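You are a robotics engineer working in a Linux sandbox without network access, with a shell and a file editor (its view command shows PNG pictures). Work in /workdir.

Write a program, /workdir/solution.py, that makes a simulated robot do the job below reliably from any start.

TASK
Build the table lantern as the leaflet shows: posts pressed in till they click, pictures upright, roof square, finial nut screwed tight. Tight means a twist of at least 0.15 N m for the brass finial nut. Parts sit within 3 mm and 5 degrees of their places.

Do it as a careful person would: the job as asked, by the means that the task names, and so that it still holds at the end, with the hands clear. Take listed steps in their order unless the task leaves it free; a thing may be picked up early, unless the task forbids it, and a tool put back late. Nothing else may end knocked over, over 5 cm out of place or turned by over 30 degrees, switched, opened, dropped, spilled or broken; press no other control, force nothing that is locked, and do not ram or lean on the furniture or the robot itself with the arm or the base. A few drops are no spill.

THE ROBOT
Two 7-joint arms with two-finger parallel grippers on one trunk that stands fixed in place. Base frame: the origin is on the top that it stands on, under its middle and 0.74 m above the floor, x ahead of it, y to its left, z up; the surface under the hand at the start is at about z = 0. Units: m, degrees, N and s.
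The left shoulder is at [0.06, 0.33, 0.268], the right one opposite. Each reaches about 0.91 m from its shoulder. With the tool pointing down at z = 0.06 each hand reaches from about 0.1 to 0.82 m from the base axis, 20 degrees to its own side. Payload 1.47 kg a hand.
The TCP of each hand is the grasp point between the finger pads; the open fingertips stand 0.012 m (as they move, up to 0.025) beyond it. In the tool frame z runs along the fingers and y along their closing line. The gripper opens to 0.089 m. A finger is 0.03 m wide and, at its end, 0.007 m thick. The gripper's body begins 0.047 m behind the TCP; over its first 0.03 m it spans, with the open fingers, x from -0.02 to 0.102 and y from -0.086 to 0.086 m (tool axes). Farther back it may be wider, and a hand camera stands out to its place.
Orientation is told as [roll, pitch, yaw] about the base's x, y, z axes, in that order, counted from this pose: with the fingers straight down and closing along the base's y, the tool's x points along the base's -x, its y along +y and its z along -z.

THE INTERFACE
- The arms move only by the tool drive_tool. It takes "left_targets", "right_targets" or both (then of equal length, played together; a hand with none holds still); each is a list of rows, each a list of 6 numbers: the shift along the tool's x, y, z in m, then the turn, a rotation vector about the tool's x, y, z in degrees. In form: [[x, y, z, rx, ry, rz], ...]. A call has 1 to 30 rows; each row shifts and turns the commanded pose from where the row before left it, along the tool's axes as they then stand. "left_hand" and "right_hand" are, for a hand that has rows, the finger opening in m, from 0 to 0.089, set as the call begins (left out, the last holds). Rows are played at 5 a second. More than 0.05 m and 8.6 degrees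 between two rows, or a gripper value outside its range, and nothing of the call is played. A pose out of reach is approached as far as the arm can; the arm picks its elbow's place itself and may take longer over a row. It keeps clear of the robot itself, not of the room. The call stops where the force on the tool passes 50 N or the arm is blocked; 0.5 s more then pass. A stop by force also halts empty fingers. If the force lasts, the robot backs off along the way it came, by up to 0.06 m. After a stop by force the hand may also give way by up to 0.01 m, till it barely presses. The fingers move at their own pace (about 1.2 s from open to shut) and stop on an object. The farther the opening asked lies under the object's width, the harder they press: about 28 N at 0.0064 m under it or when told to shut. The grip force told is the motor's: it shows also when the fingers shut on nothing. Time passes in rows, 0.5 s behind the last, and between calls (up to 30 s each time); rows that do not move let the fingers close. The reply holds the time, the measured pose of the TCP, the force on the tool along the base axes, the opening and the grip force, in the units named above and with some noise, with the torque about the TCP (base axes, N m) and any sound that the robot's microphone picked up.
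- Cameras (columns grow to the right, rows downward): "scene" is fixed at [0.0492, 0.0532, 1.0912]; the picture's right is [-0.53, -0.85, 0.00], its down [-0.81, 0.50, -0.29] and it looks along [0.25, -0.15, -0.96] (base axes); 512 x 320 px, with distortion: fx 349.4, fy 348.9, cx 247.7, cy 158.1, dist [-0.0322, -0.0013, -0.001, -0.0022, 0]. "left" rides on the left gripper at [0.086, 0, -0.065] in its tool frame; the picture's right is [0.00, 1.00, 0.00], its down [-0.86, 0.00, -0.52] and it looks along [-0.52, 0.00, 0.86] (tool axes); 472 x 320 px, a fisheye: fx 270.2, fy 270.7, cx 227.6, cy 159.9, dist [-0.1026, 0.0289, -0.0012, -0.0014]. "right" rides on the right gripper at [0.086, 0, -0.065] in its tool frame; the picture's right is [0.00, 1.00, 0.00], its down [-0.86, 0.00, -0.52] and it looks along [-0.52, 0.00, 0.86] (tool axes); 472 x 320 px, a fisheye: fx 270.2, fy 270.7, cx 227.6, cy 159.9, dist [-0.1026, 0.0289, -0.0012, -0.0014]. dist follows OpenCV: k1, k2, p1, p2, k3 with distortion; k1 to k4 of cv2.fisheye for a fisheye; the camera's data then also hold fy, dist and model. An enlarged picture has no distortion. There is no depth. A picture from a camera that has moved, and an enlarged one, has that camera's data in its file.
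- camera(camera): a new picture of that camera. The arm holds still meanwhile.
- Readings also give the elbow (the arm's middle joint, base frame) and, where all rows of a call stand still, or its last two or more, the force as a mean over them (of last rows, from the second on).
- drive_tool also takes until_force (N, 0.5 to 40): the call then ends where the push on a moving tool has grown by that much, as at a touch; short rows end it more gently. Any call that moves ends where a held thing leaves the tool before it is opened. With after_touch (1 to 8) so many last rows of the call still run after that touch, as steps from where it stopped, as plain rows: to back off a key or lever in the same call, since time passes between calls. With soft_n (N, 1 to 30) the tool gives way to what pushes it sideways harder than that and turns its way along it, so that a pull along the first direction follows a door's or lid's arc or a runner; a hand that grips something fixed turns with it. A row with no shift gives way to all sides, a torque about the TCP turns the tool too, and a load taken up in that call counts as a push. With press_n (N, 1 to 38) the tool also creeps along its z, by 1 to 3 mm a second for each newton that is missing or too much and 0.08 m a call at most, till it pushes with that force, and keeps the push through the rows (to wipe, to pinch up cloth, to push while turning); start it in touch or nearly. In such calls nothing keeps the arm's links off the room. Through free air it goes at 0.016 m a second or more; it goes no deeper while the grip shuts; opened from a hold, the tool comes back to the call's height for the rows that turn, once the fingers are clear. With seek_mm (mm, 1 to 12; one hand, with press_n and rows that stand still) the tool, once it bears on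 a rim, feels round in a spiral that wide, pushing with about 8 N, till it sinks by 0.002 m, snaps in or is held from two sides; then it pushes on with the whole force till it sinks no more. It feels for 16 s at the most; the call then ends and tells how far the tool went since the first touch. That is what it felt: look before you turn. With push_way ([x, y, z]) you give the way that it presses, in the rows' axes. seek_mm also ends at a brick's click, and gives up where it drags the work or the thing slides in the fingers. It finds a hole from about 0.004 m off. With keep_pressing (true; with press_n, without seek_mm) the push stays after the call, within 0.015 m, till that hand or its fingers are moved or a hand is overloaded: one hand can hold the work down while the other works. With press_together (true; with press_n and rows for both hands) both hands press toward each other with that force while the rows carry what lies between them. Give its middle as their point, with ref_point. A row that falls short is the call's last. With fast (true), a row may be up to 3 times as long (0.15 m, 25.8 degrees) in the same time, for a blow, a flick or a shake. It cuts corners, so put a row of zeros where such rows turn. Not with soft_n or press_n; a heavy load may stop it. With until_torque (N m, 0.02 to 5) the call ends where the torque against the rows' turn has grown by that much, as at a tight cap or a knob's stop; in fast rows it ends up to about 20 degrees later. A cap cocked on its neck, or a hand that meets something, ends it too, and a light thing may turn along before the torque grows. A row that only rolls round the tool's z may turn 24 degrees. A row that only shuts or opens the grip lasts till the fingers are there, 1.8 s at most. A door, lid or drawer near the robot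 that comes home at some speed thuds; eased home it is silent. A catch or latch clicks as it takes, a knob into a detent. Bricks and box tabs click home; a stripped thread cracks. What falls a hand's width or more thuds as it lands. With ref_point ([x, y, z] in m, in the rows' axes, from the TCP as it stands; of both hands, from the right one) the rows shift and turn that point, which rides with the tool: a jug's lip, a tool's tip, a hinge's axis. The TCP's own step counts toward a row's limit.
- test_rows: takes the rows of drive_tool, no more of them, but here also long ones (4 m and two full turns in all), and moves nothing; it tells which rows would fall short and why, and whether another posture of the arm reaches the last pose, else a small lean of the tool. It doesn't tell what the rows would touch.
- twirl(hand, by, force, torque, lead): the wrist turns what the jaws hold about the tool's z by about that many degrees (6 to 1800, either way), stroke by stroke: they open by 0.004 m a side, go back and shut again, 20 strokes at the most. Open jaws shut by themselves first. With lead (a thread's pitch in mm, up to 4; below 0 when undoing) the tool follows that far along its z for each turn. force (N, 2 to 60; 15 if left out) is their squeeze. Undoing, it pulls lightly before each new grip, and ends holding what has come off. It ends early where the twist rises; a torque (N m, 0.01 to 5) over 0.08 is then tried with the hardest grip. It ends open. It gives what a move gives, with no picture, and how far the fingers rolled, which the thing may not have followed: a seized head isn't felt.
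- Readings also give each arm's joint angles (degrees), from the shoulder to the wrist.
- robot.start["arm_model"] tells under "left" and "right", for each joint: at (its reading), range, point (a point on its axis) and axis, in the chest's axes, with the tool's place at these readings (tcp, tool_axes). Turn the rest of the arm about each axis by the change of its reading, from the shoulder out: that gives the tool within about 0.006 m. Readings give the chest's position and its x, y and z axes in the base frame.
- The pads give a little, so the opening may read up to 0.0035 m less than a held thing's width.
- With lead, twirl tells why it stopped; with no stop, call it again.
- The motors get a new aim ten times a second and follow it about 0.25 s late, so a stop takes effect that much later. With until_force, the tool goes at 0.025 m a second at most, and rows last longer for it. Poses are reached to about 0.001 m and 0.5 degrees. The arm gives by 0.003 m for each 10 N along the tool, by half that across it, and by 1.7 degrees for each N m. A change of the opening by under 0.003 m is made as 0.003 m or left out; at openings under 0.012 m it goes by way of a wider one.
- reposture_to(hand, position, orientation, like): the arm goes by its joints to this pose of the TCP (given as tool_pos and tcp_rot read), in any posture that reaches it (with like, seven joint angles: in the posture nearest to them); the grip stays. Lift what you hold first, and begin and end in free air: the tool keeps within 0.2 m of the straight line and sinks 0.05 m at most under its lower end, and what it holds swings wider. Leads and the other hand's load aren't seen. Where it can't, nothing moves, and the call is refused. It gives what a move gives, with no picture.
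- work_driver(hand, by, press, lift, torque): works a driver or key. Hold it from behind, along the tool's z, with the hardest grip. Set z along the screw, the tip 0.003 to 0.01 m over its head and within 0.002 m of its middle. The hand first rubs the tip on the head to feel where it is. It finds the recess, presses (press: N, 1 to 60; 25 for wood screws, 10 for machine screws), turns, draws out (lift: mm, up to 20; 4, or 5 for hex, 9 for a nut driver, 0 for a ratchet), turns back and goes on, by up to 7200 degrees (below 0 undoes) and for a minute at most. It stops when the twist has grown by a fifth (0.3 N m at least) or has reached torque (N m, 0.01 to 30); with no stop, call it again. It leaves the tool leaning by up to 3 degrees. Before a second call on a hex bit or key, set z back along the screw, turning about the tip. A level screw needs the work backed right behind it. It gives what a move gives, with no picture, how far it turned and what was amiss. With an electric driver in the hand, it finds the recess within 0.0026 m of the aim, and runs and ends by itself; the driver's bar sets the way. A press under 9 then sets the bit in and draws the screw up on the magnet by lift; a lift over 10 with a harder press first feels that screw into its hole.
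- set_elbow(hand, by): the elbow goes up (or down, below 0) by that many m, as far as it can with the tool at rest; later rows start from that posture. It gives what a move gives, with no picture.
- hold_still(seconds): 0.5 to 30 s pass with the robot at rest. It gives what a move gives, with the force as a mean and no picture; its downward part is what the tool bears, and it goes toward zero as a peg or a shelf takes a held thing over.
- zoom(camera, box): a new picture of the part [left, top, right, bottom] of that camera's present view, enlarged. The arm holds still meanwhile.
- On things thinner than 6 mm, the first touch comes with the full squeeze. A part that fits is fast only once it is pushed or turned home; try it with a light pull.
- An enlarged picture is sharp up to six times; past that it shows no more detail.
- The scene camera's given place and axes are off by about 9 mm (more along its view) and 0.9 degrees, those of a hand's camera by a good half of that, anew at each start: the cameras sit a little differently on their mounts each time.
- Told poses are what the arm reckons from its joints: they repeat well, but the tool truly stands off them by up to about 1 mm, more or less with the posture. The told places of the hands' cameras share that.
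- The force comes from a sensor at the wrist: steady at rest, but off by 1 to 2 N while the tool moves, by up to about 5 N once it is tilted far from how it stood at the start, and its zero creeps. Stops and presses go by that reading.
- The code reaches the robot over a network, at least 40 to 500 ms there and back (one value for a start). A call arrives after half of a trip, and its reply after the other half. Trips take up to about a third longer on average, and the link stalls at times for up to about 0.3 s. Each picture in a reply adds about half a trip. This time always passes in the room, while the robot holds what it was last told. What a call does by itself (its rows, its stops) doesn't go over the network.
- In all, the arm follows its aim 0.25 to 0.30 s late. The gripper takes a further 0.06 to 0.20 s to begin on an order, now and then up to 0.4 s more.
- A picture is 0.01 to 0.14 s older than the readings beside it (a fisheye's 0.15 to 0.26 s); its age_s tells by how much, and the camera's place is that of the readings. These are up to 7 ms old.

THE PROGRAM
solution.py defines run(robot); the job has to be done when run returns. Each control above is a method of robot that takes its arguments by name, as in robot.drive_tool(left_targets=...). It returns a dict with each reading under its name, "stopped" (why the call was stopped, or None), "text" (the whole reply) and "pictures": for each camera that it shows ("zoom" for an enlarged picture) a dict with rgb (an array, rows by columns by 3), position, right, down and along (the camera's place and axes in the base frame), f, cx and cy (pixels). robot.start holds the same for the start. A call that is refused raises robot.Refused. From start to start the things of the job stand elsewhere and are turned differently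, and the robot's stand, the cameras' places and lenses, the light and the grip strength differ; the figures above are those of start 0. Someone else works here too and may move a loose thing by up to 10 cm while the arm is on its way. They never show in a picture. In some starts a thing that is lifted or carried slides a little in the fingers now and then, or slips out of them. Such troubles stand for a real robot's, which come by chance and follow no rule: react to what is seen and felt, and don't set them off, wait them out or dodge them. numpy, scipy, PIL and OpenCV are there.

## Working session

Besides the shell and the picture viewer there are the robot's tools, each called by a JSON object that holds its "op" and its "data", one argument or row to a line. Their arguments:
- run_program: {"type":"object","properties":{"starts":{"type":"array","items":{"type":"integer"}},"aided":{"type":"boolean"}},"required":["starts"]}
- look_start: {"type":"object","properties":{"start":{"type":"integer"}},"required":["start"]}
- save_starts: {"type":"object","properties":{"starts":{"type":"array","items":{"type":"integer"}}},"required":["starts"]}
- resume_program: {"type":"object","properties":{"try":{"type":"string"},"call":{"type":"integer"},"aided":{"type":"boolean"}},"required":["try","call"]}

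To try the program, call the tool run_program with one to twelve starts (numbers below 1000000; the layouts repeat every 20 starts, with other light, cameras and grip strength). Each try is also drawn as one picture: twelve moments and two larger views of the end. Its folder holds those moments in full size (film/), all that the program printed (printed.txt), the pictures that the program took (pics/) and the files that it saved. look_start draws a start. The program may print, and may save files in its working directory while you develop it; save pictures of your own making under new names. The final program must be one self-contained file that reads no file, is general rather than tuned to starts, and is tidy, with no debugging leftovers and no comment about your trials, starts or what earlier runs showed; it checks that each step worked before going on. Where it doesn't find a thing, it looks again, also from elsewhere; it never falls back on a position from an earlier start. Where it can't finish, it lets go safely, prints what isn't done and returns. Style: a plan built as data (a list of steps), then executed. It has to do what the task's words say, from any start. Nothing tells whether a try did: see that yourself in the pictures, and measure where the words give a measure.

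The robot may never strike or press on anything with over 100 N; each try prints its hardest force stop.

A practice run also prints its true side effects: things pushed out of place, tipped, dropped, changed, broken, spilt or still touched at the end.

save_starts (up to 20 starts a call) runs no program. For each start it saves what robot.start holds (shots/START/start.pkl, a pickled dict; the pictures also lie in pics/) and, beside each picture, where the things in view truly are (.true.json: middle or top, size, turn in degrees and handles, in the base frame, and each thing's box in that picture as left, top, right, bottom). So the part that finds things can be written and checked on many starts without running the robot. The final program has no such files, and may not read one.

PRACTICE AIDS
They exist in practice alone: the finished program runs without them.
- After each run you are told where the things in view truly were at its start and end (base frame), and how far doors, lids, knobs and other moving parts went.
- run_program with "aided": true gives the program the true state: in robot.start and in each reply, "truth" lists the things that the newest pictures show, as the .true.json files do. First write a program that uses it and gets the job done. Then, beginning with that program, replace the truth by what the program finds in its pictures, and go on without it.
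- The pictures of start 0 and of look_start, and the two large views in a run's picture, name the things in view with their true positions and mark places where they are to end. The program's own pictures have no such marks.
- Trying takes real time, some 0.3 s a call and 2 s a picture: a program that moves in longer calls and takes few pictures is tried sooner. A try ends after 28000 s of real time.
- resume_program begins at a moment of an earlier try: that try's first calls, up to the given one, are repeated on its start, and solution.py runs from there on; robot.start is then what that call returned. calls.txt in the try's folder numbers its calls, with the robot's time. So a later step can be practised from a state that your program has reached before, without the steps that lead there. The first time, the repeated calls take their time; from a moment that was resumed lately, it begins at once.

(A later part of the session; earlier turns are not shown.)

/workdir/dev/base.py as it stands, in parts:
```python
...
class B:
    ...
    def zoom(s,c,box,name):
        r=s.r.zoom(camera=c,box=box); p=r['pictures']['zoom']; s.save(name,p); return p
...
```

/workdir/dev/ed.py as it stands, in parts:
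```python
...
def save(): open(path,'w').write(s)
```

View /tmp/panels0.png

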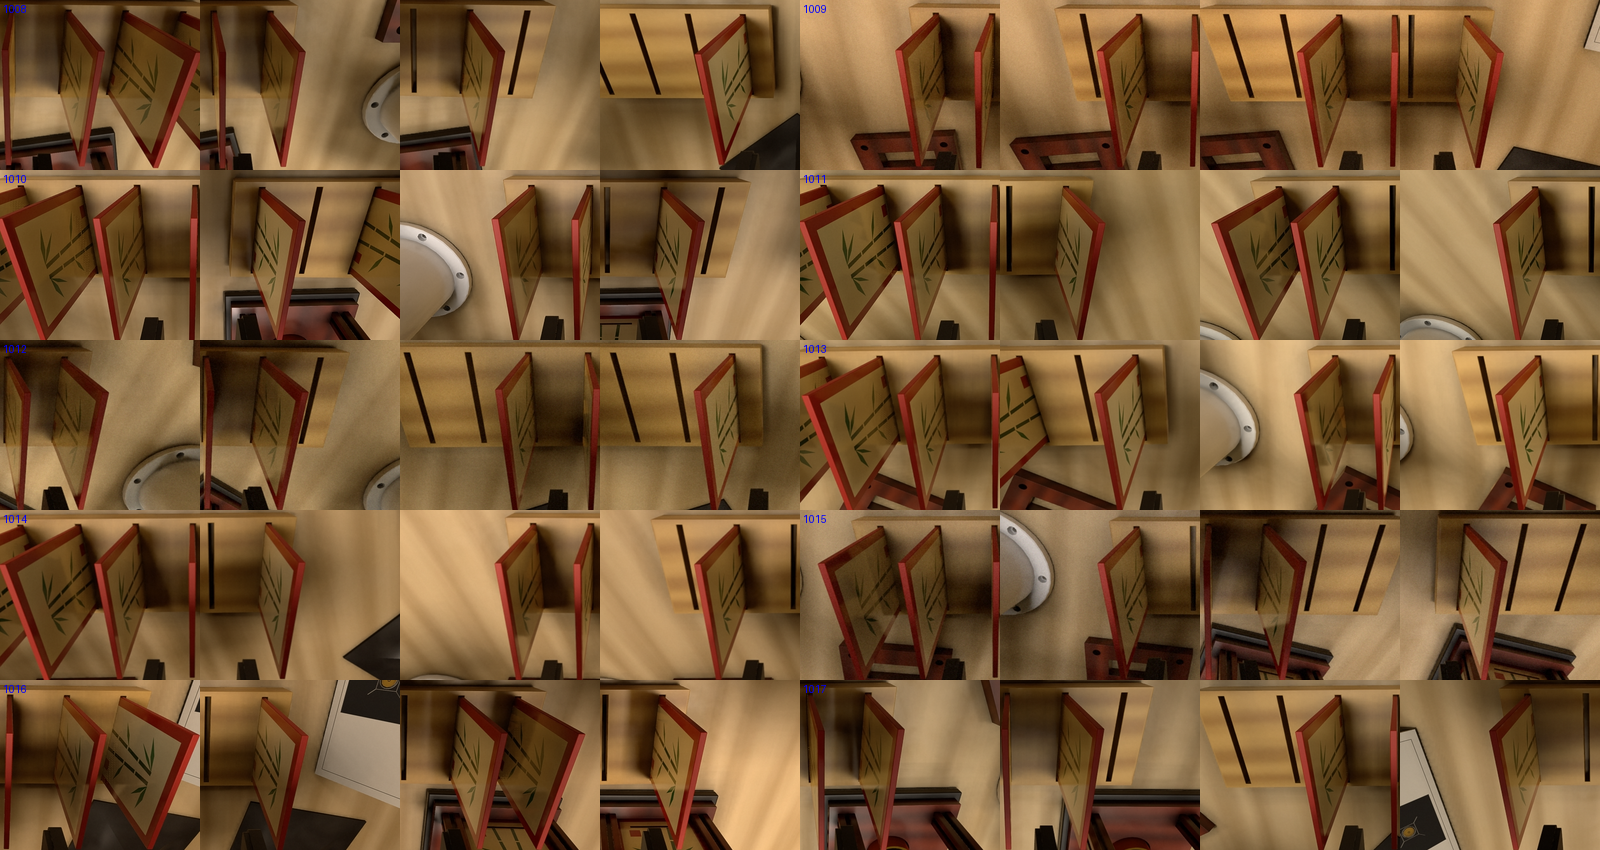

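View /tmp/panels1.png

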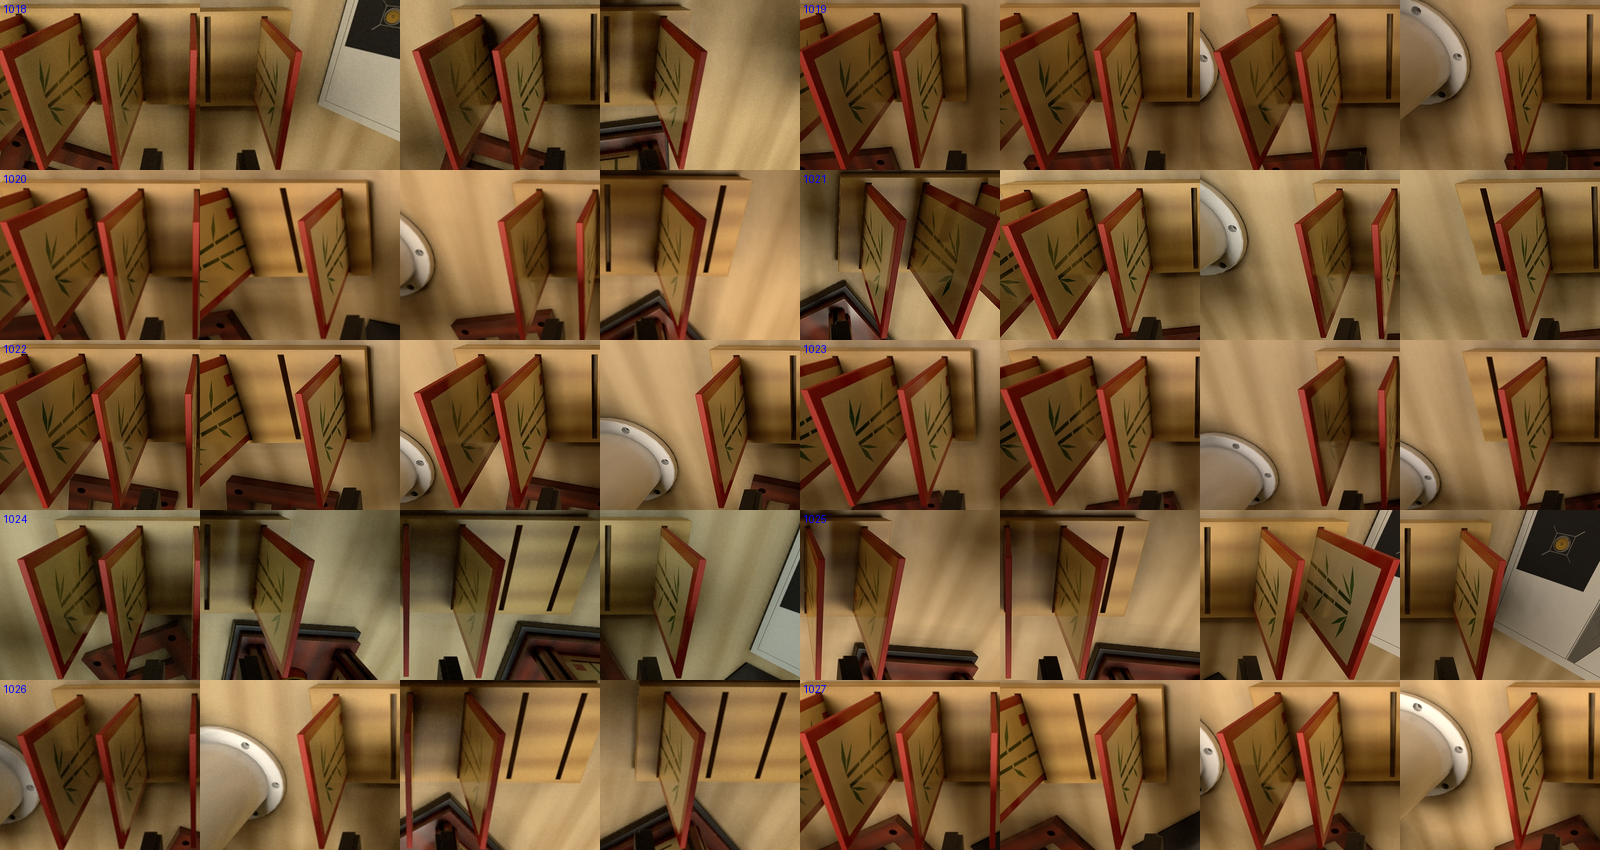

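```bash
cd /workdir && ls v | head -60; ls runs | head -8; ls runs/001*/pics runs/002*/pics 2>/dev/null | grep png | head -30; cat runs/05[012]_start10*/printed.txt | sort | uniq -c; grep -l -v "^The lantern is built" runs/05[012]_start10*/printed.txt; cmp solution.py runs/052_start1027/solution.py && echo "same as run"; grep -nE "open\(|pickle|truth|import os|\.save|imwrite" solution.py
```

```text
a.png
b.png
c.png
d.png
nut.png
roof.png
scenes0.png
scenes1.png
scenes2.png
scenes3.png
002_start1
003_start0
004_start0
005_start0
006_start0
007_start0
008_start0
009_start0
000_left.png
000_right.png
000_scene.png
     20 The lantern is built.
      1 roof: the fingers did not close on the roof
      1 roof: the right hand lost its load
      3 socket: the fingers did not close on the socket
      1 socket: the fingers met something on the way to the socket
runs/050_start1008/printed.txt
runs/050_start1010/printed.txt
runs/050_start1012/printed.txt
runs/051_start1021/printed.txt
runs/052_start1026/printed.txt
same as run
```

View /workdir/runs/052_start1026/film.png

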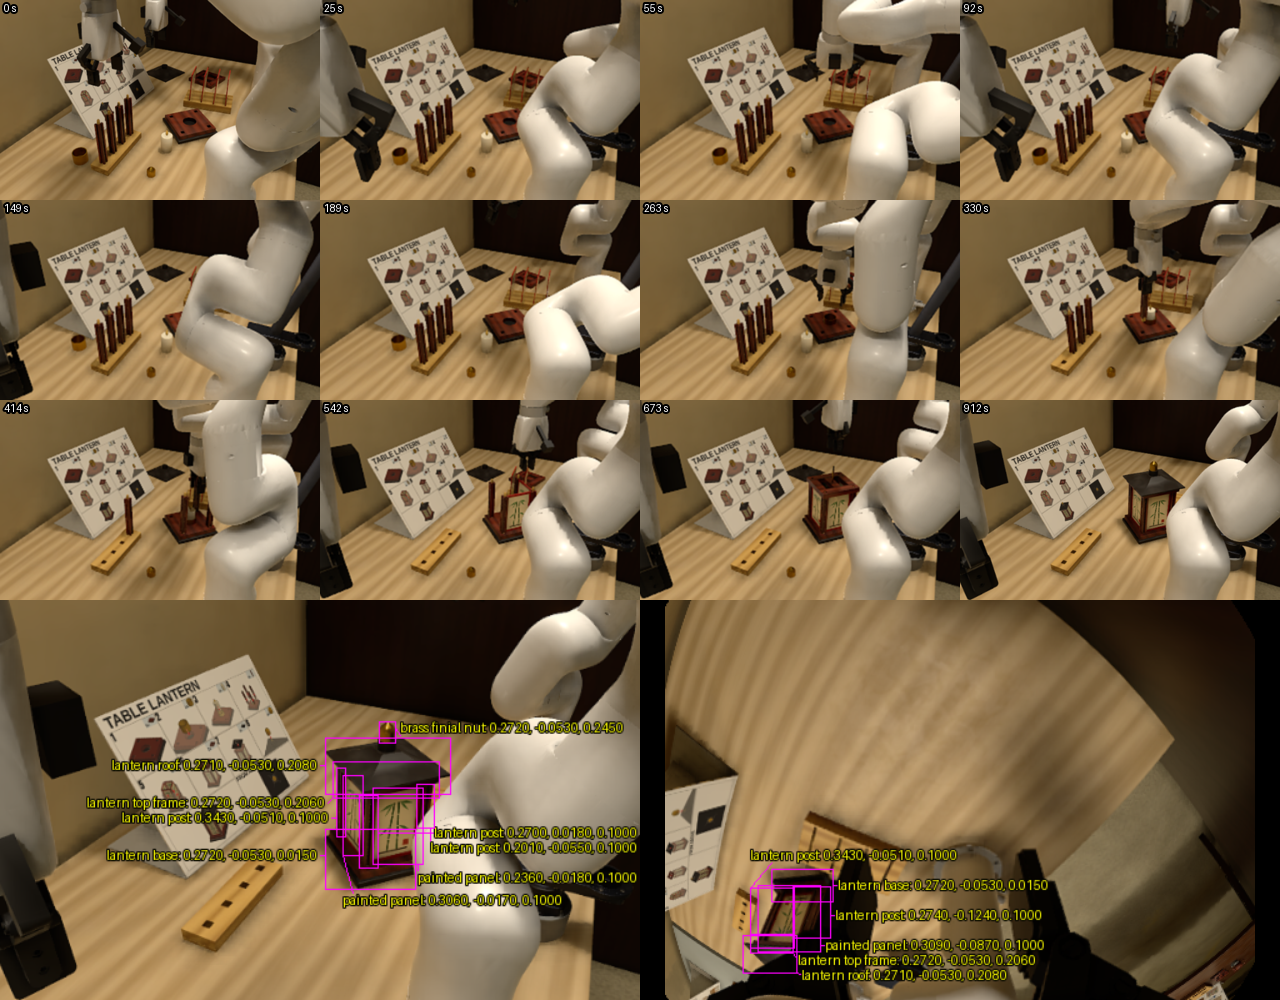

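```bash
cd /workdir; for d in runs/00[1-5]_*; do echo $d $(ls $d/pics | grep zoom.png | tr '\n' ' '); done; python3 - <<'E'
import glob
from PIL import Image, ImageDraw
import numpy as np
zs=sorted(glob.glob('runs/00[1-5]_*/pics/*zoom.png'))
def white(z):
    a=np.asarray(Image.open(z).convert('RGB')).astype(float)
    return ((a.min(2)>0.72*a.max(2))&(a.max(2)>110)).mean()
zs=sorted(zs,key=white,reverse=True)[:6]
im=Image.new('RGB',(1590,1000))
for i,z in enumerate(zs):
    p=Image.open(z).convert('RGB'); p.thumbnail((530,500)); im.paste(p,((i%3)*530,(i//3)*500))
im.save('/tmp/leaf.png'); print(zs)
E
```

```text
runs/002_start1
runs/003_start0 004_zoom.png 007_zoom.png 010_zoom.png 012_zoom.png 013_zoom.png 014_zoom.png 015_zoom.png 016_zoom.png
runs/004_start0 006_zoom.png 007_zoom.png 008_zoom.png 009_zoom.png 010_zoom.png 011_zoom.png 012_zoom.png 013_zoom.png 014_zoom.png 019_zoom.png 020_zoom.png 021_zoom.png 026_zoom.png 027_zoom.png 030_zoom.png 031_zoom.png 034_zoom.png 035_zoom.png 039_zoom.png 040_zoom.png 043_zoom.png 048_zoom.png 049_zoom.png 050_zoom.png 051_zoom.png 052_zoom.png 055_zoom.png 056_zoom.png 058_zoom.png 060_zoom.png
runs/005_start0 061_zoom.png 065_zoom.png 068_zoom.png 072_zoom.png 076_zoom.png 079_zoom.png 083_zoom.png 087_zoom.png 090_zoom.png 097_zoom.png 100_zoom.png 104_zoom.png 108_zoom.png 111_zoom.png 115_zoom.png 119_zoom.png 122_zoom.png 126_zoom.png
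['runs/004_start0/pics/012_zoom.png', 'runs/003_start0/pics/015_zoom.png', 'runs/004_start0/pics/010_zoom.png', 'runs/004_start0/pics/014_zoom.png', 'runs/004_start0/pics/008_zoom.png', 'runs/004_start0/pics/007_zoom.png']
```

View /tmp/leaf.png

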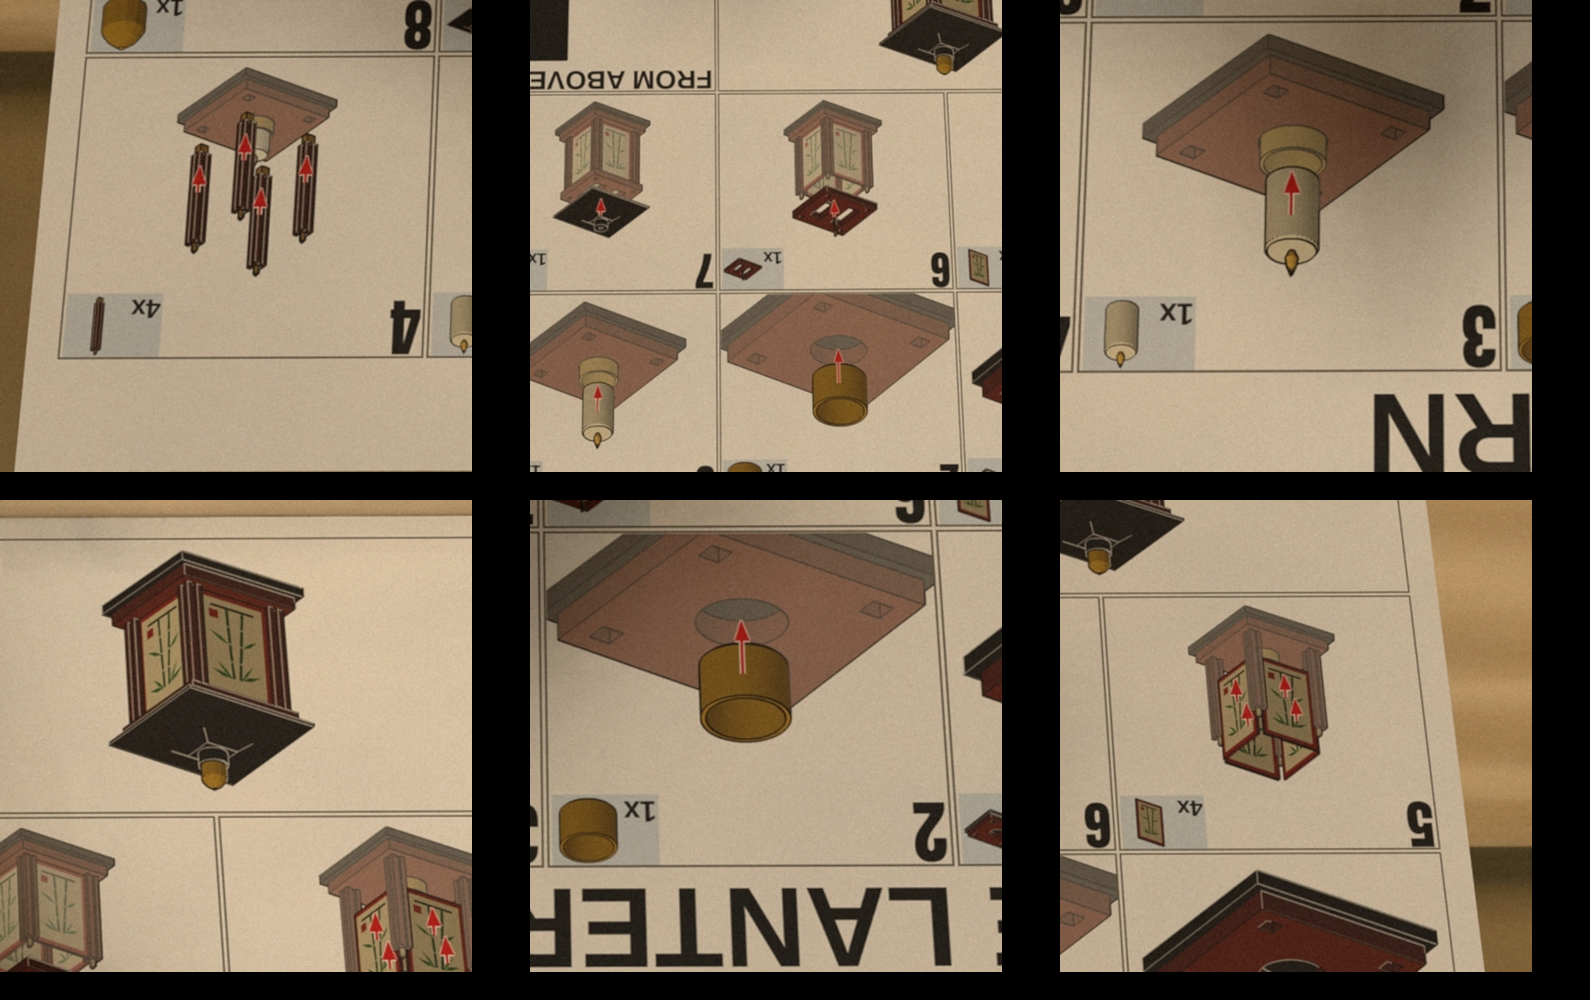

